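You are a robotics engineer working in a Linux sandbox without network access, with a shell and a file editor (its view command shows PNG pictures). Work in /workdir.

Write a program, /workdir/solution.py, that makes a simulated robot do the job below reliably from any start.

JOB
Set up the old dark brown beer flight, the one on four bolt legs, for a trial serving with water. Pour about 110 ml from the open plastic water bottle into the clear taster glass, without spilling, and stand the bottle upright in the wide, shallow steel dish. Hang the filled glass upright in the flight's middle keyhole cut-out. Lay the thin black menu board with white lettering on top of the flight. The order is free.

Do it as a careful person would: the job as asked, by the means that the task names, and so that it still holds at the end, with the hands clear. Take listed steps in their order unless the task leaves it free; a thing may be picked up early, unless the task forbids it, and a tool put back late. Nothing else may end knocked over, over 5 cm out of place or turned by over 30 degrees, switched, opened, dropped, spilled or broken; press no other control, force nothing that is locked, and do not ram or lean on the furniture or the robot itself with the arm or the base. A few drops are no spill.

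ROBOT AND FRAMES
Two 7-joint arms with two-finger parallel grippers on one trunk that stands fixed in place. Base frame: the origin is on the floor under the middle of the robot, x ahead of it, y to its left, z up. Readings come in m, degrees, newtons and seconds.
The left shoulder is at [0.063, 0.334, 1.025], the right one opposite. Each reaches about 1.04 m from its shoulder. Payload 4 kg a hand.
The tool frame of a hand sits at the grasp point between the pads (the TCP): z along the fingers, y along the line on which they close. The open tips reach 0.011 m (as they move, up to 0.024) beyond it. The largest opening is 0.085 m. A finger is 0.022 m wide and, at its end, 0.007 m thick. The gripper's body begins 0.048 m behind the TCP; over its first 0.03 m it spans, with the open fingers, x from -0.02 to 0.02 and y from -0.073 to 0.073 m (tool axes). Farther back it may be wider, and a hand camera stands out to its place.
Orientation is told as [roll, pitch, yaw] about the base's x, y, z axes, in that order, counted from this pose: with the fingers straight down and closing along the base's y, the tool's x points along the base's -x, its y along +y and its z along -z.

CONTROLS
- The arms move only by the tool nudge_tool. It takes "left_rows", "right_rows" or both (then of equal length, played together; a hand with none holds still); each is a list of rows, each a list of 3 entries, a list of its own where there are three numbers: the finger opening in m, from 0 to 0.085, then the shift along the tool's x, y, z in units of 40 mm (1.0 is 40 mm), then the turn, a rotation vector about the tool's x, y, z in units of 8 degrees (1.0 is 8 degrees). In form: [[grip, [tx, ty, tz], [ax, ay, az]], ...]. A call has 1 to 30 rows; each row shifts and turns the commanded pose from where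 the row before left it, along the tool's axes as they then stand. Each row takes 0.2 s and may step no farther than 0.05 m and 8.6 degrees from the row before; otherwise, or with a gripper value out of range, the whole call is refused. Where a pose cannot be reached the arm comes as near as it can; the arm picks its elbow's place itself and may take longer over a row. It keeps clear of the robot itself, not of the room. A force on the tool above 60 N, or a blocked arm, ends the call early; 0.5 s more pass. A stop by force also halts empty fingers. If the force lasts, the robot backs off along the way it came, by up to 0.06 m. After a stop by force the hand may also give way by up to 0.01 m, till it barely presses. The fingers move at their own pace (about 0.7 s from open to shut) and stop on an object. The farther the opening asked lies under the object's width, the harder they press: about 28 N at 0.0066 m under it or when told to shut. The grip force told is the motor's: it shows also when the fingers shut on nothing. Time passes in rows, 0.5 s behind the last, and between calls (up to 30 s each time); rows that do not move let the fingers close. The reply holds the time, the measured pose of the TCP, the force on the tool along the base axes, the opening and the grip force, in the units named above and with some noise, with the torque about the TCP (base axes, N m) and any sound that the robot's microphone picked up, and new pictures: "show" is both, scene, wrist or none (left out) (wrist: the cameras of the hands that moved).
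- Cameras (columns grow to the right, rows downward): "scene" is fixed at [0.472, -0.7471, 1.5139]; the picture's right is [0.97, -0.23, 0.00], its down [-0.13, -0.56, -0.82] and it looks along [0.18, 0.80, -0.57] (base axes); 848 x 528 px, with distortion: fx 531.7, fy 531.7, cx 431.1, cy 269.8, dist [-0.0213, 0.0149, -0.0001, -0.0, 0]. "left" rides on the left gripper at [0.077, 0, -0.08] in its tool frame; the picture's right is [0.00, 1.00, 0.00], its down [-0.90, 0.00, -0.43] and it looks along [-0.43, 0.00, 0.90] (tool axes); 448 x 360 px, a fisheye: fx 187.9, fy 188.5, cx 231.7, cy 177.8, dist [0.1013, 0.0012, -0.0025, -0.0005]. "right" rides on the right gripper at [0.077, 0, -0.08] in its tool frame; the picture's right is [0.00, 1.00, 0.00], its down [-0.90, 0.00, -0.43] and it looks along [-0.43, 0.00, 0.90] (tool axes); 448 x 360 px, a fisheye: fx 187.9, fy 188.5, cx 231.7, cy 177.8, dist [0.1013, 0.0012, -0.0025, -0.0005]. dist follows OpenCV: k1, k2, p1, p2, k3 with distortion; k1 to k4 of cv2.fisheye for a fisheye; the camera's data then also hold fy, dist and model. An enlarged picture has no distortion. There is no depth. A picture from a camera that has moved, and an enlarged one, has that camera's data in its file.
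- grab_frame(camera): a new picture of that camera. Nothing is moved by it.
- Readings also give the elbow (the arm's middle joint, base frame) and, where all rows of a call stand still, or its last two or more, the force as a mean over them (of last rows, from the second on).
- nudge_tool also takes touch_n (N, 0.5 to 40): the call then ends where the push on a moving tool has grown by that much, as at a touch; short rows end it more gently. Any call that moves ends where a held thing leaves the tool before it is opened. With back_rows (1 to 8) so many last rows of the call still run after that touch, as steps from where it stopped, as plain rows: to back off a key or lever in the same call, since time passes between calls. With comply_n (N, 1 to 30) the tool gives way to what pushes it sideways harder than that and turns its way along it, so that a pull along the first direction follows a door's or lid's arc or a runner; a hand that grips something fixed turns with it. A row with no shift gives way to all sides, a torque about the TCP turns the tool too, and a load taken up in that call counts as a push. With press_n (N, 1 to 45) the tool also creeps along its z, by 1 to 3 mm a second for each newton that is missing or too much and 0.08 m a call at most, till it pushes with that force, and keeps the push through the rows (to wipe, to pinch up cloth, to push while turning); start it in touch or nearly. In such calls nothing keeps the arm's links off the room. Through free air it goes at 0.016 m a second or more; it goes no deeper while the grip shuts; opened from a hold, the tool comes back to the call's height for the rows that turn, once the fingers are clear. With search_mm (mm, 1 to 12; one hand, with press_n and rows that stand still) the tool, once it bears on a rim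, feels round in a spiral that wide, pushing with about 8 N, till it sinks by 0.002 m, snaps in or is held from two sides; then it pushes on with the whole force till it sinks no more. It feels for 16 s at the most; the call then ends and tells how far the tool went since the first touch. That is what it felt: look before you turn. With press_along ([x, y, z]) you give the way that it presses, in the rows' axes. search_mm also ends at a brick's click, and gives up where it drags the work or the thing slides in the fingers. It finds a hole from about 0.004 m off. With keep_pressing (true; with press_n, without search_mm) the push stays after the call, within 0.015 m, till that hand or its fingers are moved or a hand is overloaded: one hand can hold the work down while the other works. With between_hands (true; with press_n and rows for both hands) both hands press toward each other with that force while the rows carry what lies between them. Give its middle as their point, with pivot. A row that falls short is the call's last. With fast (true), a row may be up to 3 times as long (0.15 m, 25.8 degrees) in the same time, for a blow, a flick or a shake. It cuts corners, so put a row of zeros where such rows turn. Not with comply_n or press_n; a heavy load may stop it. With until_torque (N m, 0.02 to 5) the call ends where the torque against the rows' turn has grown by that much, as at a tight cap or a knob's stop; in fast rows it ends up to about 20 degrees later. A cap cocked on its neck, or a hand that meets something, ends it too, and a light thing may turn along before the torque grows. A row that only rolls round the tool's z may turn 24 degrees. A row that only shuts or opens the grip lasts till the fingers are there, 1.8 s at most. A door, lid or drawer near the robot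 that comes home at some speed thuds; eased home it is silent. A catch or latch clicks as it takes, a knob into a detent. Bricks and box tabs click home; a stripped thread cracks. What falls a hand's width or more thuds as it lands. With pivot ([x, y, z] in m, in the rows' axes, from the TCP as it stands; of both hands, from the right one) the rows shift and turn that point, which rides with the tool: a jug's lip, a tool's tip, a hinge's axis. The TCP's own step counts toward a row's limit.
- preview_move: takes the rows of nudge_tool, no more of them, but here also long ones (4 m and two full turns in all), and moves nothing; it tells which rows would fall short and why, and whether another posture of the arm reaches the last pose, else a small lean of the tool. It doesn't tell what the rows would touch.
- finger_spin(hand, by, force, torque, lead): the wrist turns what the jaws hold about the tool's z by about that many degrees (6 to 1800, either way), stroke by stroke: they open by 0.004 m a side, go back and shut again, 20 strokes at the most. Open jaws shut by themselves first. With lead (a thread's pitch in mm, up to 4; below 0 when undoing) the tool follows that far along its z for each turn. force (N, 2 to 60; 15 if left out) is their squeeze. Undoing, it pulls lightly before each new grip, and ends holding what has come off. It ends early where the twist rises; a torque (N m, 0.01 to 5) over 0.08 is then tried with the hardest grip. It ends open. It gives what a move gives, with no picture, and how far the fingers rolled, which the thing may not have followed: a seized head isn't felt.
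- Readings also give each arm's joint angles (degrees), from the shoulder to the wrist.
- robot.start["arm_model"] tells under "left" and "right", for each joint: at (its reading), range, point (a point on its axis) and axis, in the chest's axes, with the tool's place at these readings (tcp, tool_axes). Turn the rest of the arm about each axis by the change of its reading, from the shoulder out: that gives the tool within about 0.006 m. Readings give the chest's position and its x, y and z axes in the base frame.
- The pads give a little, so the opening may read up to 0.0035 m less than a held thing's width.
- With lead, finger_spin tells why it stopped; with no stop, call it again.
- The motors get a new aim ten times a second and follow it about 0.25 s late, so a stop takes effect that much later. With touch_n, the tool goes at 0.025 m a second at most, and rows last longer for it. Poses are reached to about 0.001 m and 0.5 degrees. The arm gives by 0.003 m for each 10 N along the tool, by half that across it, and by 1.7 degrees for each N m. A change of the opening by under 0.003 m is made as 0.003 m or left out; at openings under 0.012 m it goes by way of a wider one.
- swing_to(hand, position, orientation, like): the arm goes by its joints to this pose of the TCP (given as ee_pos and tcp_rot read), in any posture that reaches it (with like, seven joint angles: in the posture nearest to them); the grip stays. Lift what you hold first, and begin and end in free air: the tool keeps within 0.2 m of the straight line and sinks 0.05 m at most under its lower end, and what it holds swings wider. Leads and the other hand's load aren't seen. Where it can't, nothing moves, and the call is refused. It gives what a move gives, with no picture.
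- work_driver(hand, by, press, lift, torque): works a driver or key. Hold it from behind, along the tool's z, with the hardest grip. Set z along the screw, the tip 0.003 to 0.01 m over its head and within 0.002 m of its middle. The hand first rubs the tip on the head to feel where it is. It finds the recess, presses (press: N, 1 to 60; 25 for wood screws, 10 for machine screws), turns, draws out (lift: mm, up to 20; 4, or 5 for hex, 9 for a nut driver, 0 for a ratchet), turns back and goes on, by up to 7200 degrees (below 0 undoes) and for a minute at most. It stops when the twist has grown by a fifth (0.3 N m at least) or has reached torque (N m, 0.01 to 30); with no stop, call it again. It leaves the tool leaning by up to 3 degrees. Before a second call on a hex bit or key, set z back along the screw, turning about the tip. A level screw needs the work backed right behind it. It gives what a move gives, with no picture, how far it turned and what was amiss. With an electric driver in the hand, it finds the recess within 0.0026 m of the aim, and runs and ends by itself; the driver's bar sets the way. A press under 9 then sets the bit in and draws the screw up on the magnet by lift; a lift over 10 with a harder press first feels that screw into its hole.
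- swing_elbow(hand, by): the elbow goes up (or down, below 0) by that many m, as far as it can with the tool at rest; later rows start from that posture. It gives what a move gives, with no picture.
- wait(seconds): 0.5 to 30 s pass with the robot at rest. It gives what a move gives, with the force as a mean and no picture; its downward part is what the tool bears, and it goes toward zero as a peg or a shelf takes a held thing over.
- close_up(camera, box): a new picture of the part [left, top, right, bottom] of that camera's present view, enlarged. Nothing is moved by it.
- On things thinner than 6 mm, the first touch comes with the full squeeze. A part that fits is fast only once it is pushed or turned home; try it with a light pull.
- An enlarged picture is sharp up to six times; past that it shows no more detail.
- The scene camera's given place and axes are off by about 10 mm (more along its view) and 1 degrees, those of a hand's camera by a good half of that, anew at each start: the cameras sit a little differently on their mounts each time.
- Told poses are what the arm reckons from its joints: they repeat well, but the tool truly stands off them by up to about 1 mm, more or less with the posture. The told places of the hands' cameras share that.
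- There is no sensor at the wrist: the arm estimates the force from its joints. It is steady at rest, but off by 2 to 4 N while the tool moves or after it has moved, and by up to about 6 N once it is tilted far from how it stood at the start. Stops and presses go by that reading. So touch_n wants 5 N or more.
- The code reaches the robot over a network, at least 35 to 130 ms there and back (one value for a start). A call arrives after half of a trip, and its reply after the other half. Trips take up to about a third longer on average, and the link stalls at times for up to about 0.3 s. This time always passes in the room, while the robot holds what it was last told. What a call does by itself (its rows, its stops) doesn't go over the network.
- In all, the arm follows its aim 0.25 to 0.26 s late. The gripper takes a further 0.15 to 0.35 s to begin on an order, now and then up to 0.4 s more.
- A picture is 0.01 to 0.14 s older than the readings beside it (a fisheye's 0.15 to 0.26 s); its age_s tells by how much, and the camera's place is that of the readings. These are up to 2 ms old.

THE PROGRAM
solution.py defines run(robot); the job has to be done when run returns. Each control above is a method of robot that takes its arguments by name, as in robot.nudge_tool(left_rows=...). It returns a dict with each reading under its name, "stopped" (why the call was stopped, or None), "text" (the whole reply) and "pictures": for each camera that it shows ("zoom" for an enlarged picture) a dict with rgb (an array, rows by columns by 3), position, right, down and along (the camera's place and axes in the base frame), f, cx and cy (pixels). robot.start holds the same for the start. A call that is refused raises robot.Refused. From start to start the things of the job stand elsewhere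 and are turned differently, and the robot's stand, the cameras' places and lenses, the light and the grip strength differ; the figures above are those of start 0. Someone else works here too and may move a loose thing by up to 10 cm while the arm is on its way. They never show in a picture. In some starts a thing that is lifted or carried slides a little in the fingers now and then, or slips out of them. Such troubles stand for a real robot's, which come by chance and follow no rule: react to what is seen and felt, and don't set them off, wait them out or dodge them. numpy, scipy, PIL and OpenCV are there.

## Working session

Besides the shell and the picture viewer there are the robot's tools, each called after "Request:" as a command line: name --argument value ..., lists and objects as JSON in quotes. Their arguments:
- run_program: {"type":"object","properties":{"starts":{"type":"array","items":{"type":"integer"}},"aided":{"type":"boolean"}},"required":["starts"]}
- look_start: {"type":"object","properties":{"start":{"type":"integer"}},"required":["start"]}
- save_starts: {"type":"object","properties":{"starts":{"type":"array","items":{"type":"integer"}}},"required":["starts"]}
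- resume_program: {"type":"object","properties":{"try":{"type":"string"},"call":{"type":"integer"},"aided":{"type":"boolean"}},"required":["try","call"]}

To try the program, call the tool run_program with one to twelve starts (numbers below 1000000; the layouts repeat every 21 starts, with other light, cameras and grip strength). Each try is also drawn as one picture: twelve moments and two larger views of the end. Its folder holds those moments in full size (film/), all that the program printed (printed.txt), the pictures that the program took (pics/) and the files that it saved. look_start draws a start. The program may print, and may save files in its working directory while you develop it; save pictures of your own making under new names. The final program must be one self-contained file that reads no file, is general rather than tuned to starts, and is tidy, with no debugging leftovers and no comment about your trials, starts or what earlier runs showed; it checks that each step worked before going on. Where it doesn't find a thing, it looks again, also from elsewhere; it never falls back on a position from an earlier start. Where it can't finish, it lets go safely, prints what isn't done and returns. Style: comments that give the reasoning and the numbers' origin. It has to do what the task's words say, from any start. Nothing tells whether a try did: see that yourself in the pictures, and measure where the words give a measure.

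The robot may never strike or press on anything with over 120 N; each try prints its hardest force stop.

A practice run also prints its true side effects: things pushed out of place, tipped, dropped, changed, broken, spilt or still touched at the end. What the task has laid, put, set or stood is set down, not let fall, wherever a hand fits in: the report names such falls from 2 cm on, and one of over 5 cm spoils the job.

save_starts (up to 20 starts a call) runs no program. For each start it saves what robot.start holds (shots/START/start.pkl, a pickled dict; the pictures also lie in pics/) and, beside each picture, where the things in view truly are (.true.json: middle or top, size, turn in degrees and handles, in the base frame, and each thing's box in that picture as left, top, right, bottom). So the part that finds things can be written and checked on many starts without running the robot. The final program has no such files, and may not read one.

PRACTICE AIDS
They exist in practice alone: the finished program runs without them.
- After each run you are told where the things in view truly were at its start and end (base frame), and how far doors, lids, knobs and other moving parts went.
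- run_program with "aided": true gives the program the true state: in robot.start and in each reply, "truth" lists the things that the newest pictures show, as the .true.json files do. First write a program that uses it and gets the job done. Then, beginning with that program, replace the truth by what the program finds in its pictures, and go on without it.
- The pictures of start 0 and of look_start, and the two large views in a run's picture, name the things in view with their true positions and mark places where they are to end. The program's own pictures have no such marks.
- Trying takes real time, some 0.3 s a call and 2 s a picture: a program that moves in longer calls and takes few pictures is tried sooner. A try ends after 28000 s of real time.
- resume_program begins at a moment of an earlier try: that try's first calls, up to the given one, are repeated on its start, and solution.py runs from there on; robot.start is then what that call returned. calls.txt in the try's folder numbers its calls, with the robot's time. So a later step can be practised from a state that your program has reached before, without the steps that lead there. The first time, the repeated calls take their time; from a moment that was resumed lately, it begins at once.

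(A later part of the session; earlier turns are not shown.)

```bash
cd /workdir; ls; ls src dev; wc -l src/*; cat solution.py; cat src/p0_note.py; cat src/p1_geometry.py
```

```text
dev
mont.py
pics
runs
shots
show_truth.py
solution.py
src
start0
dev:
__pycache__
cal0.py
ds.py
ed.py
hooks.py
inh.py
kin.py
lg.sh
lib0.py
m.py
main.py
ov.py
plan_test.py
t1.py
t10.py
t11.py
t12.py
t13.py
t14.py
t15.py
t16.py
t17.py
t18.py
t19.py
t2.py
t20.py
t21.py
t22.py
t23.py
t3.py
t4.py
t5.py
t6.py
t7.py
t8.py
t9.py
wrap.py

src:
p0_note.py
p1_geometry.py
p2_vision.py
p3_motion.py
p4_job.py
    4 src/p0_note.py
   95 src/p1_geometry.py
  376 src/p2_vision.py
  319 src/p3_motion.py
  665 src/p4_job.py
 1459 total
import sys; sys.path.insert(0,'/workdir/dev')
import wrap, hooks
def run(robot): wrap.run(robot, hooks.moved)
def note(text, **data):
    pass


import itertools

import cv2
import numpy as np
from scipy.ndimage import gaussian_filter
from scipy.optimize import least_squares
from scipy.spatial.transform import Rotation


class Trouble(Exception):
    """A step did not work; the text says what was seen or felt."""


# --------------------------------------------------------------------------
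# Poses: 4 x 4 matrices in the base frame, in stacks where that saves time.
# --------------------------------------------------------------------------

X, Y, Z = np.eye(3)
FINGERS_DOWN = np.diag([-1.0, 1.0, -1.0])  # the tool's axes at roll = pitch = yaw = 0


def frame(position=(0, 0, 0), axes=np.eye(3)):
    position, axes = np.asarray(position, float), np.asarray(axes, float)
    pose = np.zeros(np.broadcast_shapes(position.shape[:-1], axes.shape[:-2]) + (4, 4))
    pose[..., :3, :3], pose[..., :3, 3], pose[..., 3, 3] = axes, position, 1
    return pose


def turn(axis, degrees):
    """Rotation about a unit axis through the origin."""
    vectors = np.radians(np.asarray(degrees, float))[..., None] * axis
    axes = Rotation.from_rotvec(vectors.reshape(-1, 3)).as_matrix()
    return frame(axes=axes.reshape(vectors.shape[:-1] + (3, 3)))


def rotation_vector(axes):
    return Rotation.from_matrix(axes.reshape(-1, 3, 3)).as_rotvec().reshape(axes.shape[:-1])


inverse = np.linalg.inv


def place(pose):
    return pose[..., :3, 3]


def apply(pose, points):
    """Points (..., n, 3) of a pose's own frame, in the frame around it."""
    return points @ np.swapaxes(pose[..., :3, :3], -1, -2) + pose[..., None, :3, 3]


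def raised(pose, height):
    return frame(np.multiply.outer(height, Z)) @ pose


def backed(tool, distance):
    """The tool drawn back along its fingers."""
    return tool @ frame(np.multiply.outer(distance, -Z))


def aimed(position, azimuth, pitch):
    """Tool with its fingers toward an azimuth, pitch degrees under level, camera on top."""
    return frame(position) @ turn(Z, azimuth) @ turn(Y, 90 + np.asarray(pitch)) @ turn(Z, 180)


def azimuth_of(vector):
    return np.degrees(np.arctan2(vector[..., 1], vector[..., 0]))


def lean_of(pose):
    """Degrees between a pose's z and the vertical."""
    return np.degrees(np.arccos(np.clip(pose[..., 2, 2], -1, 1)))


def gap(a, b):
    """Distance (m) and angle (degrees) between two poses."""
    step = inverse(a) @ b
    angle = np.linalg.norm(rotation_vector(step[..., :3, :3]), axis=-1)
    return np.linalg.norm(place(step), axis=-1), np.degrees(angle)


def blend(a, b, shares):
    """Poses on the straight way from a to b; the shares make the first axis."""
    a, b = np.broadcast_arrays(a, b)
    shares = np.reshape(shares, (-1,) + (1,) * (a.ndim - 1))
    vectors = shares * rotation_vector((inverse(a) @ b)[..., :3, :3])
    turns = Rotation.from_rotvec(vectors.reshape(-1, 3)).as_matrix().reshape(vectors.shape + (3,))
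    return frame(place(a) + shares * (place(b) - place(a)), a[..., :3, :3] @ turns)


def combinations(*ranges):
    """Every combination of the ranges, as one array for each range."""
    return np.array(list(itertools.product(*ranges)), float).T
```

```bash
cd /workdir; cat src/p2_vision.py
```

```text
# --------------------------------------------------------------------------
# Pictures
# --------------------------------------------------------------------------

class View:
    """An enlarged picture of a hand camera: it is sharp and has no distortion."""

    def __init__(self, picture, mount):
        self.rgb = np.asarray(picture["rgb"], np.uint8)
        self.f, self.centre = picture["f"], np.array([picture["cx"], picture["cy"]])
        u, _, v = np.linalg.svd(np.c_[picture["right"], picture["down"], picture["along"]])
        self.told = frame(picture["position"], u @ v)
        self.mount = mount  # shift and rotation vector; one array for all views of a camera
        # In the logarithm a contrast counts alike in light and shade; 12 keeps the grain of black out.
        self.log = np.log(self.rgb.astype(np.float32) + 12)
        self.fields = {}

    @property
    def pose(self):
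        return self.told @ frame(self.mount[:3], Rotation.from_rotvec(self.mount[3:]).as_matrix())

    def project(self, points):
        pose = self.pose.astype(np.float32)
        local = (points.astype(np.float32).reshape(-1, 3) - pose[:3, 3]) @ pose[:3, :3]
        pixels = local[:, :2] * (self.f / np.maximum(local[:, 2:], 1e-4)) + self.centre.astype(np.float32)
        return pixels.reshape(points.shape[:-1] + (2,))

    def inside(self, pixels):
        height, width = self.rgb.shape[:2]
        u, v = pixels[..., 0], pixels[..., 1]
        return (u > 1) & (u < width - 2) & (v > 1) & (v < height - 2)

    @staticmethod
    def sample(image, pixels):
        """The image's values at a (rows, columns, 2) array of pixels."""
        return cv2.remap(image, np.clip(pixels, -9, 9999), None, cv2.INTER_LINEAR)

    def edges(self, blur):
        """Edge strength against its surroundings, as a vector at twice the edge's angle.

        With the angle doubled, a dark-to-light and a light-to-dark edge agree, which
        glass and steel need, and clutter of all directions cancels.
        """
        if 0 not in self.fields:
            smooth = cv2.GaussianBlur(self.log, (0, 0), 0.8)
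            dx, dy = cv2.Scharr(smooth, -1, 1, 0), cv2.Scharr(smooth, -1, 0, 1)
            xx, yy, xy = (dx * dx).sum(2), (dy * dy).sum(2), (dx * dy).sum(2)
            size = np.sqrt(xx + yy) + 1e-6
            scale = size * (cv2.GaussianBlur(size, (0, 0), 3) + 1.5 * np.median(size))
            self.fields[0] = np.dstack([(yy - xx) / scale, -2 * xy / scale]).astype(np.float32)
        blur = int(min(round(blur), 8))
        if blur not in self.fields:
            self.fields[blur] = cv2.GaussianBlur(self.fields[0], (0, 0), blur)
        return self.fields[blur]

    def mask(self, tint):
        """1 where hue, saturation and brightness lie within the tint's bounds."""
        if tint not in self.fields:
            hsv = cv2.cvtColor(cv2.GaussianBlur(self.rgb.astype(np.float32) / 255, (0, 0), 0.6), cv2.COLOR_RGB2HSV)
            low, high = np.array(tint, float).T
            self.fields[tint] = ((hsv >= low) & (hsv <= high)).all(2).astype(np.float32)
        return self.fields[tint]


def calibrate(views, mounts):
    """Corrects both cameras' mounts in place and returns the bench's height.

    The cameras sit about 5 mm and 0.5 degrees off their told places. The rays to a
    spot that two views share have to meet, and that fixes the mounts.
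    """
    sift = cv2.SIFT_create(contrastThreshold=0.015, enable_precise_upscale=True)
    rays, marks = [], []
    for view in views:
        grey = cv2.createCLAHE(2.0, (4, 4)).apply(cv2.cvtColor(view.rgb, cv2.COLOR_RGB2GRAY))
        spots, described = sift.detectAndCompute(grey, None)
        ray = np.c_[(np.array([s.pt for s in spots]) - view.centre) / view.f, np.ones(len(spots))]
        rays.append(ray / np.linalg.norm(ray, axis=1, keepdims=True))
        marks.append(np.sqrt(described / described.sum(1, keepdims=True)))
    pairs = [(i, j, rays[i][best.queryIdx], rays[j][best.trainIdx])
             for i, j in itertools.combinations(range(len(views)), 2)
             for best, second in cv2.BFMatcher().knnMatch(marks[i], marks[j], 2)
             if best.distance < 0.8 * second.distance]
    first, second, ray_a, ray_b = map(np.array, zip(*pairs))

    def meet(values):
        """For each pair: the angle by which the rays miss, their meeting point, range and parallax."""
        mounts[:] = values.reshape(mounts.shape)
        poses = np.array([view.pose for view in views])
        a = np.einsum("nij,nj->ni", poses[first, :3, :3], ray_a)
        b = np.einsum("nij,nj->ni", poses[second, :3, :3], ray_b)
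        base = place(poses[second]) - place(poses[first])
        normal, side_a, side_b = np.cross(a, b), np.cross(base, a), np.cross(base, b)
        miss = (normal * base).sum(1) / np.sqrt((side_a ** 2 + side_b ** 2).sum(1) + 1e-12)
        sine = np.linalg.norm(normal, axis=1) + 1e-9
        range_a, range_b = (side_b * normal).sum(1) / sine ** 2, (side_a * normal).sum(1) / sine ** 2
        return miss, place(poses[first]) + a * range_a[:, None], np.minimum(range_a, range_b), sine

    values = np.zeros(mounts.size)
    spread = np.tile([0.005] * 3 + [0.009] * 3, len(mounts))
    for limit in (0.04, 0.01, 0.004):  # radians: from the mounts' error down to one pixel
        miss, points, distance, sine = meet(values)
        good = (abs(miss) < limit) & (distance > 0.15) & (distance < 1.5) & (sine > 0.1)
        good &= points[:, 2] > 0.7
        values = least_squares(lambda v: np.r_[meet(v)[0][good] * 4 / limit, v / spread],
                               values, loss="cauchy", x_scale=spread).x
    _, points, _, sine = meet(values)
    # The bench is the lowest level on which many of the spots lie.
    heights = np.sort(points[good & (sine > 0.25), 2])
    crowded = heights[:-20][heights[20:] - heights[:-20] < 0.004]
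    if len(crowded) == 0:
        raise Trouble("the pictures share too few spots to show the bench")
    return np.median(heights[abs(heights - crowded[0] - 0.003) < 0.008])


# --------------------------------------------------------------------------
# The things. Sizes are in m, as measured in enlarged pictures; a thing's own
# frame has its origin in the middle of its foot and z upward.
# --------------------------------------------------------------------------

def circle(radius, height, degrees):
    radius, height, angle = np.broadcast_arrays(radius, height, np.radians(degrees))
    return np.stack([radius * np.cos(angle), radius * np.sin(angle), height], -1)


def strokes(points):
    """A line through the points as short strokes (..., n, 2, 3)."""
    return np.stack([points[..., :-1, :], points[..., 1:, :]], -2)


def polygon(corners, spacing):
    corners = np.array(corners, float)
    sides = [np.linspace(a, b, 1 + int(np.ceil(np.linalg.norm(b - a) / spacing)))
             for a, b in zip(corners, np.roll(corners, -1, 0))]
    return np.concatenate([strokes(side) for side in sides])


def hoop(radius, height, count=24):
    """A level circle. Its strokes are kept short so that their middles lie on it."""
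    return circle(radius, height, np.linspace(0, 360, count, endpoint=False)[:, None] + [-1, 1])


class Round:
    """A thing of revolution. profile: (height, outer radius) from the foot up."""

    turns = (0,)
    hoops = ()  # (radius, height) of circles that show all round
    bands = ()  # the same, of circles that show on the near side only
    sides = 6   # strokes for each side of the silhouette

    def radius(self, height):
        return np.interp(height, *np.transpose(self.profile))

    @property
    def height(self):
        return self.profile[-1][0]

    @property
    def half(self):
        return np.full(2, max(radius for _, radius in self.profile))

    def outline(self, eyes):
        """Strokes (len(eyes), n, 2, 3) along the edges seen from each eye."""
        facing = azimuth_of(eyes)[:, None, None]
        parts = [np.broadcast_to(hoop(r, z, 20), (len(eyes), 20, 2, 3)) for r, z in self.hoops]
        near = np.linspace(-65, 65, 7)[:, None] + [-1, 1]
        parts += [circle(r, z, facing + near) for r, z in self.bands]
        # The silhouette runs where the wall's normal is square to the line of sight.
        z = self.height * np.linspace(0.1, 0.85, self.sides)[:, None] + [-0.002, 0.002]
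        r = self.radius(z)
        slope = np.diff(r) / np.diff(z)
        cosine = (r + slope * (eyes[:, 2, None, None] - z)) / np.hypot(*eyes[:, :2].T)[:, None, None]
        angle = np.degrees(np.arccos(np.clip(cosine, -0.9, 0.9)))
        parts += [circle(r, z, facing + angle), circle(r, z, facing - angle)]
        return np.concatenate(parts, 1)


class Glass(Round):
    name = "glass"
    profile = [(0, 0.021), (0.105, 0.0333)]
    bore = [(0.0095, 0.0196), (0.105, 0.0307)]  # (height, inner radius)
    hoops = [(0.0333, 0.104), (0.0305, 0.104)]
    bands = [(0.021, 0.001), (0.0195, 0.0095)]
    sides = 10
    size = 0.06

    def outline(self, eyes):
        """From right above, as the holding hand sees it, the floor shows in place of the silhouette."""
        outline = super().outline(eyes)
        above = np.hypot(*eyes[:, :2].T) < 0.3 * eyes[:, 2]
        rim = 20 * len(self.hoops)
        outline[above, rim:] = hoop(*self.bands[1], outline.shape[1] - rim)
        return outline


class Bottle(Round):
    name = "bottle"
    profile = [(0, 0.028), (0.012, 0.0315), (0.07, 0.0323), (0.134, 0.032), (0.15, 0.027), (0.17, 0.0193),
               (0.187, 0.013), (0.196, 0.016), (0.202, 0.016), (0.213, 0.0125)]
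    hoops = [(0.012, 0.2125)]
    bands = [(0.0157, 0.2015), (0.0157, 0.197), (0.032, 0.1095), (0.032, 0.064)]  # neck ring, label
    sides = 12
    size = 0.1
    patch = circle(0.015, 0.199, np.arange(0, 360, 45))  # the yellow ring on its neck
    tint, tinted_share = ((34, 65), (0.35, 1), (0.25, 1)), 0.1


class Neck(Round):
    """The bottle's top, from the yellow ring up."""

    on_bottle = frame(0.197 * Z)
    profile = [(0, 0.0157), (0.0047, 0.0157), (0.0055, 0.0135), (0.016, 0.0128)]
    hoops = [(0.0123, 0.0155)]
    bands = [(0.0155, 0), (0.0155, 0.0045)]
    size = 0.03


class Dish(Round):
    name = "dish"
    profile = [(0, 0.066), (0.042, 0.075)]
    hoops = [(0.0745, 0.042), (0.0735, 0.042)]
    bands = []
    sides = 0
    size = 0.08


class Board:
    name = "menu board"
    turns = range(-90, 90, 5)
    half = np.array([0.025, 0.1])  # its length lies along its y
    height = 0.002
    size = 0.1
    rim = polygon([(-0.025, -0.1, 0), (0.025, -0.1, 0), (0.025, 0.1, 0), (-0.025, 0.1, 0)], 0.0125) + 0.001 * Z
    patch = combinations((-0.016, 0.016), np.linspace(-0.08, 0.08, 4), (0.002,)).T  # beside its lettering
    tint, tinted_share = ((0, 360), (0, 0.3), (0, 0.5)), 0.3

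    def outline(self, eyes):
        return np.broadcast_to(self.rim, (len(eyes),) + self.rim.shape)


class Flight:
    name = "flight"
    turns = range(-45, 46, 3)
    half = np.array([0.08, 0.15])  # its length lies along its y, the keyholes open toward -x
    under, height = 0.089, 0.109   # the plank's faces over the bench
    size = 0.15
    keyhole_x, keyhole_pitch, keyhole_radius, neck = -0.031, 0.087, 0.027, 0.0225
    bolts = [(-0.056, 0.135), (-0.058, -0.133), (0.060, 0.133), (0.058, -0.125)]
    patch = combinations((-0.035, 0.005, 0.04), (-0.13, -0.0435, 0.0435, 0.13), (0.109,)).T  # between the keyholes
    # Its reddish brown has a hue of 20 degrees; the oak flight and the bench have 30 and are lighter.
    tint, tinted_share = ((5, 26), (0.2, 0.7), (0.15, 0.7)), 0.4

    def __init__(self):
        (x, y), corners = self.half, []
        mouth = 180 - np.degrees(np.arcsin(self.neck / self.keyhole_radius))
        for middle in self.keyhole_pitch * np.array([1, 0, -1]):
            arc = circle(self.keyhole_radius, 0, np.linspace(mouth, -mouth, 11)) + [self.keyhole_x, middle, 0]
            corners += [(-x, middle + self.neck, 0), *arc, (-x, middle - self.neck, 0)]
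        self.rim = polygon(corners + [(-x, -y, 0), (x, -y, 0), (x, y, 0), (-x, y, 0)], 0.02)
        self.heads = np.concatenate([hoop(0.011, self.height + 0.001, 6) + [*bolt, 0] for bolt in self.bolts])

    def outline(self, eyes):
        # Of a side that faces the eye the lower edge stands out against the bench, else the upper.
        outward = np.cross(self.rim[:, 1] - self.rim[:, 0], Z)
        faces = ((eyes[:, None] - self.rim[:, 0]) * outward).sum(2) > 0
        rim = self.rim + np.where(faces, self.under + 0.002, self.height - 0.002)[..., None, None] * Z
        return np.concatenate([rim, np.broadcast_to(self.heads, (len(eyes),) + self.heads.shape)], 1)


GLASS, BOTTLE, NECK, DISH, BOARD, FLIGHT = Glass(), Bottle(), Neck(), Dish(), Board(), Flight()


def match(thing, poses, views, slack=0.0):
    """How well the thing's outline lies on edges, for each pose; slack (m) forgives an offset."""
    total, weight = np.zeros(len(poses)), np.zeros(len(poses))
    for view in views:
        eye = place(view.pose)
        eyes = np.einsum("nji,nj->ni", poses[:, :3, :3], eye - place(poses))
        outline = thing.outline(eyes)
        ends = view.project(apply(poses, outline.reshape(len(poses), -1, 3))).reshape(outline.shape[:-1] + (2,))
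        middle, way = (ends[:, :, 0] + ends[:, :, 1]) / 2, ends[:, :, 1] - ends[:, :, 0]
        distance = np.median(np.linalg.norm(eyes - [0, 0, thing.height], axis=1))
        field = view.sample(view.edges(slack * view.f / distance), middle)
        du, dv = way[..., 0], way[..., 1]
        along = (field[..., 0] * (du * du - dv * dv) + field[..., 1] * 2 * du * dv) / (du * du + dv * dv + 1e-9)
        seen = view.inside(middle)
        total += (along * seen).mean(1)
        weight += seen.mean(1)
    # A place that hardly shows must not win by a few chance edges.
    return total / np.maximum(weight, max(0.7, 0.35 * len(views)))


def refine(thing, pose, views, freedom, steps=(0.004, 0.002, 0.001, 0.0004), pivot=None):
    """Climbs to the best match. freedom lists shifts (0-2) and turns (3-5) in the pivot's axes."""
    pivot = pose if pivot is None else pivot
    own = inverse(pivot) @ pose
    moves = np.zeros((3 ** len(freedom), 6))
    moves[:, freedom] = combinations(*[(0, -1, 1)] * len(freedom)).T
    for step in steps:
        trials = frame(moves[:, :3] * step, Rotation.from_rotvec(moves[:, 3:] * step / thing.size).as_matrix())
        for _ in range(8):
            scores = match(thing, pivot @ trials @ own, views, slack=0.6 * step)
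            pivot = pivot @ trials[scores.argmax()]
            if scores.argmax() == 0:
                break
    pose = pivot @ own
    return pose, match(thing, pose[None], views)[0]


def tinted(thing, poses, views, points=None):
    """The share of the thing's patch, or of other points, that has its colour, for each pose."""
    total, weight = np.zeros(len(poses)), np.zeros(len(poses))
    for view in views:
        pixels = view.project(apply(poses, thing.patch if points is None else points))
        seen = view.inside(pixels)
        total += (view.sample(view.mask(thing.tint), pixels) * seen).mean(1)
        weight += seen.mean(1)
    return total / np.maximum(weight, 1)


def search(thing, views, corner, opposite, level, plausible, by_colour):
    """The best poses, with their scores, of the thing standing at a level within a rectangle."""
    step = 0.005 if len(thing.turns) == 1 else 0.007
    x, y = np.meshgrid(*[np.arange(a, b, step) for a, b in zip(corner, opposite)])
    places, poses = frame(np.c_[x.ravel(), y.ravel(), np.full(x.size, level)]), []
    for angle in thing.turns:
        turned = places @ turn(Z, angle)
        poses.append(turned[tinted(thing, turned, views) > thing.tinted_share] if by_colour else turned)
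    poses = np.concatenate(poses)
    if len(poses) == 0:
        return []
    batches = np.array_split(poses, 1 + len(poses) // 1000)
    scores = np.concatenate([match(thing, batch, views, slack=0.6 * step) for batch in batches])
    found = []
    while len(found) < 6 and scores.max() > 0:
        pose = poses[scores.argmax()]
        scores[np.linalg.norm(place(poses) - place(pose), axis=1) < 0.015] = 0
        if plausible(pose):
            found.append(refine(thing, pose, views, [0, 1] if len(thing.turns) == 1 else [0, 1, 5]))
    return found


def held_bottle(tool, pose, views):
    """Where the held bottle is, or None. The holding hand's view comes first.

    That camera is 5 cm from the neck. The yellow ring shows the neck's direction and its
    edges the range, to about 2 mm, which is what a pour needs. The bottle's outline then
    only has to tell how it has swivelled.
    """
    facing = azimuth_of(place(inverse(pose) @ views[0].pose))
    near, sides = facing + np.linspace(-70, 70, 9), facing + np.repeat([-75, 75], 5)
    on_ring = np.r_[circle(0.0153, 0.198, near), circle(0.0153, 0.2005, near)]
    off_ring = np.r_[circle(0.0157, 0.195, near), circle(0.0172, 0.199, sides)]
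    along, across = np.arange(-0.032, 0.0321, 0.001), np.arange(-0.002, 0.0021, 0.001)
    poses = frame(combinations(along, across, along).T @ tool[:3, :3].T) @ pose
    yellow = tinted(BOTTLE, poses, views[:1], on_ring) - tinted(BOTTLE, poses, views[:1], off_ring)
    if yellow.max() < 0.5:
        return None
    likely = yellow > 0.6 * yellow.max()
    necks = poses[likely] @ NECK.on_bottle
    neck = necks[(match(NECK, necks, views, slack=0.0005) + 0.5 * yellow[likely]).argmax()]
    neck, score = refine(NECK, neck, views, [0, 1, 2], steps=(0.0004,))
    note('ring %.2f neck %.2f' % (yellow.max(), score))
    swivel = np.arange(-15, 15.1, 0.5)
    poses = frame(place(neck)) @ turn(tool[:3, 1], swivel) @ frame(axes=neck[:3, :3]) @ inverse(NECK.on_bottle)
    return poses[(match(BOTTLE, poses, views, slack=0.001) - abs(swivel) / 100).argmax()]


def held_glass(tool, pose, views):
    """Where the held glass is, or None. It can slide any way along the pads and swivel between them."""
    steps = np.arange(-0.018, 0.0181, 0.0015)
    x, z, swivel = combinations(steps, steps, np.arange(-12, 12.1, 2))
    poses = tool @ frame(np.c_[x, 0 * x, z]) @ turn(Y, swivel) @ inverse(tool) @ pose
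    best = (match(GLASS, poses, views, slack=0.001) - abs(swivel) / 200).argmax()
    pose, score = refine(GLASS, poses[best], views, [0, 1, 2, 4], steps=(0.001, 0.0004), pivot=tool)
    note('glass score %.2f' % score)
    return pose if score > 0.25 else None
```

```bash
cd /workdir; cat src/p3_motion.py
```

```text
# --------------------------------------------------------------------------
# Room to move. What moves is a set of spheres (x, y, z, radius); what stands
# is a set of upright blocks (x, y, yaw, half x, half y, corner radius, foot, top).
# --------------------------------------------------------------------------

def block(pose, half, foot, top, radius=0.0, middle=(0, 0)):
    x, y, z = apply(pose, np.array([[*middle, 0.0]]))[0]
    return [x, y, np.arctan2(pose[1, 0], pose[0, 0]), *half, radius, z + foot, z + top]


def blocks_around(spheres):
    x, y, z, r = np.reshape(spheres, (-1, 4)).T
    return np.c_[x, y, 0 * x, 0 * x, 0 * x, r, z - r, z + r]


def carried(pose, spheres):
    points = apply(pose, spheres[:, :3])
    return np.concatenate([points, np.broadcast_to(spheres[:, 3:], points.shape[:-1] + (1,))], -1)


def clearance(spheres, blocks):
    """For sets of spheres (n, m, 4): the least distance (n, len(blocks)) to each block."""
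    x, y, z, radius = np.moveaxis(spheres.astype(np.float32), -1, 0)[..., None]
    bx, by, yaw, half_x, half_y, corner, foot, top = np.asarray(blocks, np.float32).T
    dx, dy, cos, sin = x - bx, y - by, np.cos(yaw), np.sin(yaw)
    u, v = np.maximum(abs(dx * cos + dy * sin) - half_x, 0), np.maximum(abs(dy * cos - dx * sin) - half_y, 0)
    level, plumb = np.maximum(np.sqrt(u * u + v * v) - corner, 0), np.maximum(np.maximum(foot - z, z - top), 0)
    return (np.sqrt(level * level + plumb * plumb) - radius).min(-2)


def crowding(room):
    """The cost of passing close: none from 25 mm on, and no way at all under 2 mm."""
    nearest = np.sort(room, -1)[..., :3]
    cost = ((np.maximum(0.025 - nearest, 0) / 0.008) ** 2).sum(-1)
    return np.where(nearest[..., 0] < 0.002, np.inf, cost)


OPEN = 0.085


def fingertip(opening):
    """How far the tips reach past the TCP: 0.011 m when open, 0.024 shut, on a link 0.057 long."""
    return np.sqrt(0.057 ** 2 - (opening / 2 - 0.005) ** 2) - 0.032


def hand_spheres(opening):
    y, tip = opening / 2, fingertip(opening)
    finger = np.array([(-0.006, y + 0.004, tip - 0.005, 0.005), (0.006, y + 0.004, tip - 0.005, 0.005),
                       (0, y + 0.006, -0.006, 0.012), (0, y + 0.011, -0.032, 0.016),
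                       (0, y / 2 + 0.031, -0.063, 0.021), (0.06, 0.02, -0.155, 0.03)])
    body = [(0, 0, -0.068, 0.022), (0, 0, -0.105, 0.043), (-0.038, 0, -0.11, 0.026), (-0.038, 0, -0.135, 0.026),
            (0.083, 0, -0.093, 0.027), (0, 0, -0.15, 0.047), (0, 0, -0.2, 0.047), (0, 0, -0.25, 0.05)]
    return np.r_[finger, finger * [1, -1, 1, 1], body]


def skin(thing):
    """Points on a thing's surface, as spheres without a radius."""
    if thing is BOARD:
        points = thing.rim[::2, 0]
    else:
        heights = np.linspace(0, thing.height, 2 + int(thing.height / 0.03))[:, None]
        points = circle(thing.radius(heights), heights, np.arange(0, 360, 45)).reshape(-1, 3)
    return np.c_[points, np.zeros(len(points))]


# --------------------------------------------------------------------------
# An arm with its hand and camera
# --------------------------------------------------------------------------

class Arm:
    WIDE = (90, 10, 374, 250)  # the part of the fisheye picture above the fingers, about 100 degrees

    def __init__(self, robot, side, readings, mount):
        self.robot, self.side, self.readings, self.mount = robot, side, readings, mount
        self.sign = 1 if side == "left" else -1
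        model = readings["arm_model"][side]
        chest = frame(readings["chest position"], np.transpose(readings["chest axes"]))
        self.zero = np.array(model["at"], float)
        self.limits = np.array(model["range"], float).T
        self.limits[0, 3] = 12  # an elbow straighter than this gains under 4 mm, less than the model's error
        self.points = apply(chest, np.array(model["point"], float))
        self.axes = np.array(model["axis"], float) @ chest[:3, :3].T
        self.axes /= np.linalg.norm(self.axes, axis=1, keepdims=True)
        self.tool = chest @ frame(model["tcp"], np.transpose(model["tool_axes"]))
        self.aim = self.pose  # rows count from the commanded pose, not the measured one
        self.lens = readings["pictures"][side]
        self.camera = inverse(self.pose) @ View(self.lens, mount).told
        self.opening = OPEN
        self.thing = self.grip = None  # what it holds, and the tool's pose in that thing's frame
        self.slipped = False
        self.settled = True
        self.failed_swings = []

    # ---- readings

    @property
    def pose(self):
        axes = Rotation.from_euler("xyz", self.readings[self.side + "_tcp_rot"], degrees=True).as_matrix()
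        return frame(self.readings[self.side + "_ee_pos"], axes @ FINGERS_DOWN)

    @property
    def joints(self):
        return np.array(self.readings[self.side + "_joint angles"], float)

    @property
    def width(self):
        return self.readings[self.side + "_grip_width"]

    @property
    def holding(self):
        """The fingers are told to shut well under the thing's width, so they tell when it is gone."""
        return self.thing is not None and not self.slipped and self.width > self.opening + 0.004

    def call(self, control, **arguments):
        try:
            reply = getattr(self.robot, control)(**arguments)
        except self.robot.Refused as refusal:
            raise Trouble(f"{control} was refused: {refusal}")
        self.readings.update(reply)
        self.slipped |= "left the tool" in str(reply.get("stopped"))
        return reply

    # ---- the arm's model, for many postures at once

    def forward(self, joints):
        """Tool poses, and the joints' points and axes."""
        pose, points, axes = np.eye(4), [], []
        for angle, point, axis in zip(np.radians(joints - self.zero).T, self.points, self.axes):
            cross = np.cross(np.eye(3), axis)
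            spin = np.eye(3) + np.sin(angle)[:, None, None] * cross + (1 - np.cos(angle))[:, None, None] * (cross @ cross)
            pose = pose @ frame(point - spin @ point, spin)
            points.append(pose[:, :3, :3] @ point + place(pose))
            axes.append(pose[:, :3, :3] @ axis)
        return pose @ self.tool, np.stack(points, 1), np.stack(axes, 1)

    def solve(self, joints, goals, rounds=3, elbow_up=False):
        """The least joint motion to the goals, which is how the arm follows rows; and the miss (m)."""
        for left in range(rounds, -1, -1):
            pose, points, axes = self.forward(joints)
            twist = rotation_vector(goals[:, :3, :3] @ np.swapaxes(pose[:, :3, :3], 1, 2))
            miss = np.c_[place(goals) - place(pose), 0.3 * twist]  # 0.3 m: the hand's length
            if left == 0:
                return joints, np.linalg.norm(miss, axis=1)
            rates = np.concatenate([np.cross(axes, place(pose)[:, None] - points), 0.3 * axes], 2)
            wish = np.zeros_like(joints)
            if elbow_up and left > 4:
                wish[:, 2] = -0.5 * np.radians(joints[:, 2])
                miss -= np.einsum("nji,nj->ni", rates, wish)
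            effort = np.linalg.solve(np.swapaxes(rates, 1, 2) @ rates + 1e-4 * np.eye(6), miss[..., None])
            step = np.degrees(wish + (rates @ effort)[..., 0])
            step *= 20 / np.maximum(abs(step).max(1, keepdims=True), 20)
            joints = np.clip(joints + step, *self.limits)

    def link_spheres(self, joints):
        points = self.forward(joints)[1]
        shoulder, elbow, wrist = points[:, 1:2], points[:, 3:4], points[:, 5:6]
        shares = np.linspace(0, 1, 5)[:, None]
        centres = np.concatenate([shoulder + shares[:4] * (elbow - shoulder), elbow + shares * (wrist - elbow)], 1)
        return np.concatenate([centres, np.full(centres.shape[:2] + (1,), 0.058)], 2)

    def body(self):
        """The hand and what it holds, as spheres in the tool's frame."""
        if self.thing is None:
            return hand_spheres(max(self.width, self.opening))
        return np.r_[hand_spheres(self.width), carried(inverse(self.grip), skin(self.thing))]

    def blocks(self, poses=None, joints=None):
        """The room this arm takes up, now or at the given poses."""
        poses, joints = (self.pose[None], self.joints[None]) if poses is None else (poses, joints)
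        spheres = hand_spheres(self.width)
        if self.thing in (BOTTLE, GLASS):
            heights = np.arange(0.02, self.thing.height, 0.04)
            core = np.c_[0 * heights, 0 * heights, heights, self.thing.radius(heights)]
            spheres = np.r_[spheres, carried(inverse(self.grip), core)]
        return blocks_around(np.concatenate([carried(poses, spheres), self.link_spheres(joints)], 1))

    # ---- choosing between routes

    def strain(self, joints):
        """The cost of postures near a joint's limit, or with the wrist straight, where it may whip round."""
        spare = np.minimum(joints - self.limits[0], self.limits[1] - joints).min(1)
        return (np.maximum(14 - spare, 0) / 4) ** 2 + (np.maximum(16 - abs(joints[:, 5]), 0) / 5) ** 2

    def rate_swing(self, goals, blocks, start=None):
        """For each goal the best posture with the elbow up, and the cost of swinging there."""
        start = np.broadcast_to(self.joints if start is None else start, (len(goals), 7))
        wrists = (0, 50), (0, -40), (-70, 50), (70, 50)
        seeds = [start] + [np.tile([0.0, 10, 0, 90, roll, bend, -40 - roll], (len(goals), 1)) for roll, bend in wrists]
        ends, costs = [], []
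        for seed in seeds:
            end, miss = self.solve(seed, goals, rounds=24, elbow_up=True)
            cost = np.where(miss < 0.002, self.strain(end), np.inf)
            cost += ((end - start) ** 2).sum(1) / 200 ** 2 + (end[:, 4] / 130) ** 2
            cost += (np.minimum(end[:, 1], 0) / 25) ** 2 + (end[:, 2] / 25) ** 2  # elbow behind or aside
            room = np.inf
            for joints in np.linspace(start, end, 13)[1:]:
                spheres = np.concatenate([carried(self.forward(joints)[0], self.body()), self.link_spheres(joints)], 1)
                room = np.minimum(room, clearance(spheres, blocks))
            ends.append(end)
            costs.append(cost + crowding(room))
        shunned = sum(8.0 * (gap(goals, goal)[0] < 0.05) for goal in self.failed_swings)
        return np.array(ends)[np.argmin(costs, 0), np.arange(len(goals))], np.min(costs, 0) + shunned

    def rate_route(self, legs, cost, poses=None, joints=None):
        """Adds to each candidate's cost that of its legs: (goals, moving spheres, blocks).

        Also gives, for each leg, the tool's poses and the joint angles along it.
        """
        cost = np.array(cost, float)
        poses = np.broadcast_to(self.aim if poses is None else poses, (len(cost), 4, 4))
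        joints = np.array(np.broadcast_to(self.joints if joints is None else joints, (len(cost), 7)))
        strain, tight, tracks = np.zeros(len(cost)), np.zeros(len(cost)), []
        for goals, spheres, blocks in legs:
            goals, live = np.broadcast_to(goals, poses.shape), np.isfinite(cost + strain + tight)
            if not live.any():
                break
            distance, angle = gap(poses[live], goals[live])
            steps = 1 + int(max(distance.max() / 0.025, angle.max() / 9))
            ways, postures, room = blend(poses, goals, np.arange(1, steps + 1) / steps), [], np.inf
            for way in ways[:, live]:
                joints[live], miss = self.solve(joints[live], way)
                strain[live] = np.maximum(strain[live], np.where(miss < 0.003, self.strain(joints[live]), np.inf))
                moving = np.concatenate([carried(way, spheres), self.link_spheres(joints[live])], 1)
                room = np.minimum(room, clearance(moving, blocks))
                postures.append(joints.copy())
            tight[live] = np.maximum(tight[live], crowding(room))
            tracks.append((ways, np.array(postures)))
            poses = goals
        return cost + strain + tight, tracks

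    # ---- moving

    def rows(self, poses):
        rows = []
        for pose in poses:
            step = inverse(self.aim) @ pose
            spin = np.degrees(rotation_vector(step[:3, :3]))
            rows.append([self.opening, (place(step) / 0.04).tolist(), (spin / 8).tolist()])
            self.aim = pose
        return rows

    def follow(self, poses, **options):
        """Runs through the poses, 0.2 s to each. Gives the reason if the robot stopped early."""
        self.settled = False
        for start in range(0, len(poses), 30):
            rows = self.rows(poses[start:start + 30])
            stopped = self.call("nudge_tool", **{self.side + "_rows": rows}, **options)["stopped"]
            distance, angle = gap(self.pose, self.aim)
            if stopped or distance > 0.008 or angle > 4:
                self.aim = self.pose
                return stopped or f"it fell short by {distance:.3f} m and {angle:.0f} degrees"
        return None

    def trace(self, poses):
        stopped = self.follow(poses)
        if stopped:
            raise Trouble(f"the {self.side} arm stopped: {stopped}")

    def go(self, *goals, pace=None):
        """Goes straight from goal to goal, easing in and out; pace is m and degrees a row at most."""
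        stride, spin = pace or ((0.04, 8) if self.thing is None else (0.02, 5))
        poses = [self.aim]
        for goal in goals:
            distance, angle = gap(poses[-1], goal)
            count = 1 + int(1.5 * max(distance / stride, angle / spin))
            shares = np.arange(1, count + 1) / count
            poses += list(blend(poses[-1], goal, shares ** 2 * (3 - 2 * shares)))
        self.trace(poses[1:])

    def swing(self, goal, joints):
        """Turns all joints evenly into a posture.

        Past 0.2 m from the straight line or 0.05 m under it, swing_to would refuse or go
        another way than the one that was checked, so a wide arc is made in thirds.
        """
        postures = np.linspace(self.joints, joints, 7)
        tools = np.r_[self.forward(postures[:-1])[0], goal[None]]
        off = place(tools) - np.linspace(place(tools[0]), place(goal), 7)
        wide = np.linalg.norm(off, axis=1).max() > 0.17 or off[:, 2].min() < -0.04
        self.failed_swings.append(goal)  # until it has worked
        for stop in (2, 4, 6) if wide else (6,):
            angles = Rotation.from_matrix(tools[stop, :3, :3] @ FINGERS_DOWN).as_euler("xyz", degrees=True)
            reply = self.call("swing_to", hand=self.side, position=place(tools[stop]).tolist(),
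                              orientation=angles.tolist(), like=postures[stop].tolist())
            note('swing %s %d off %s' % (self.side, stop, (self.joints - postures[stop]).round()))
            self.aim, self.settled = tools[stop], False
            if reply["stopped"]:
                self.aim = self.pose
                raise Trouble(f"the {self.side} arm stopped in a swing: {reply['stopped']}")
        self.failed_swings.pop()

    def set_opening(self, opening):
        """The second and third row cover the gripper's late start, up to 0.75 s."""
        self.opening = opening
        self.call("nudge_tool", **{self.side + "_rows": self.rows([self.aim] * 3)})

    # ---- looking

    def look(self, box=WIDE):
        if not self.settled:  # a picture is up to 0.26 s older than the camera's told place
            self.call("wait", seconds=0.5)
            self.settled = True
        reply = self.call("close_up", camera=self.side, box=[int(edge) for edge in box])
        return View(reply["pictures"]["zoom"], self.mount)

    def box_around(self, thing, pose, margin):
        """The part of the fisheye picture that holds the thing, with a margin (m) all round."""
        sides = [(-half - margin, half + margin) for half in thing.half]
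        points = apply(pose, combinations(*sides, (-margin / 2, thing.height + margin / 2)).T)
        x, y, z = apply(inverse(self.pose @ self.camera), points).T
        radius = np.hypot(x, y) + 1e-9
        angle = np.minimum(np.arctan2(radius, z), 1.0)  # farther out an enlargement is too stretched
        scale = self.lens["f"] * angle * (1 + self.lens["dist"][0] * angle ** 2) / radius
        pixels = np.c_[self.lens["cx"] + scale * x, self.lens["cy"] + scale * y]
        size = np.array(np.shape(self.lens["rgb"])[1::-1])
        low = np.clip(pixels.min(0) - 4, 0, size - 60)
        return (*low, *np.clip(pixels.max(0) + 4, low + 60, size))
```

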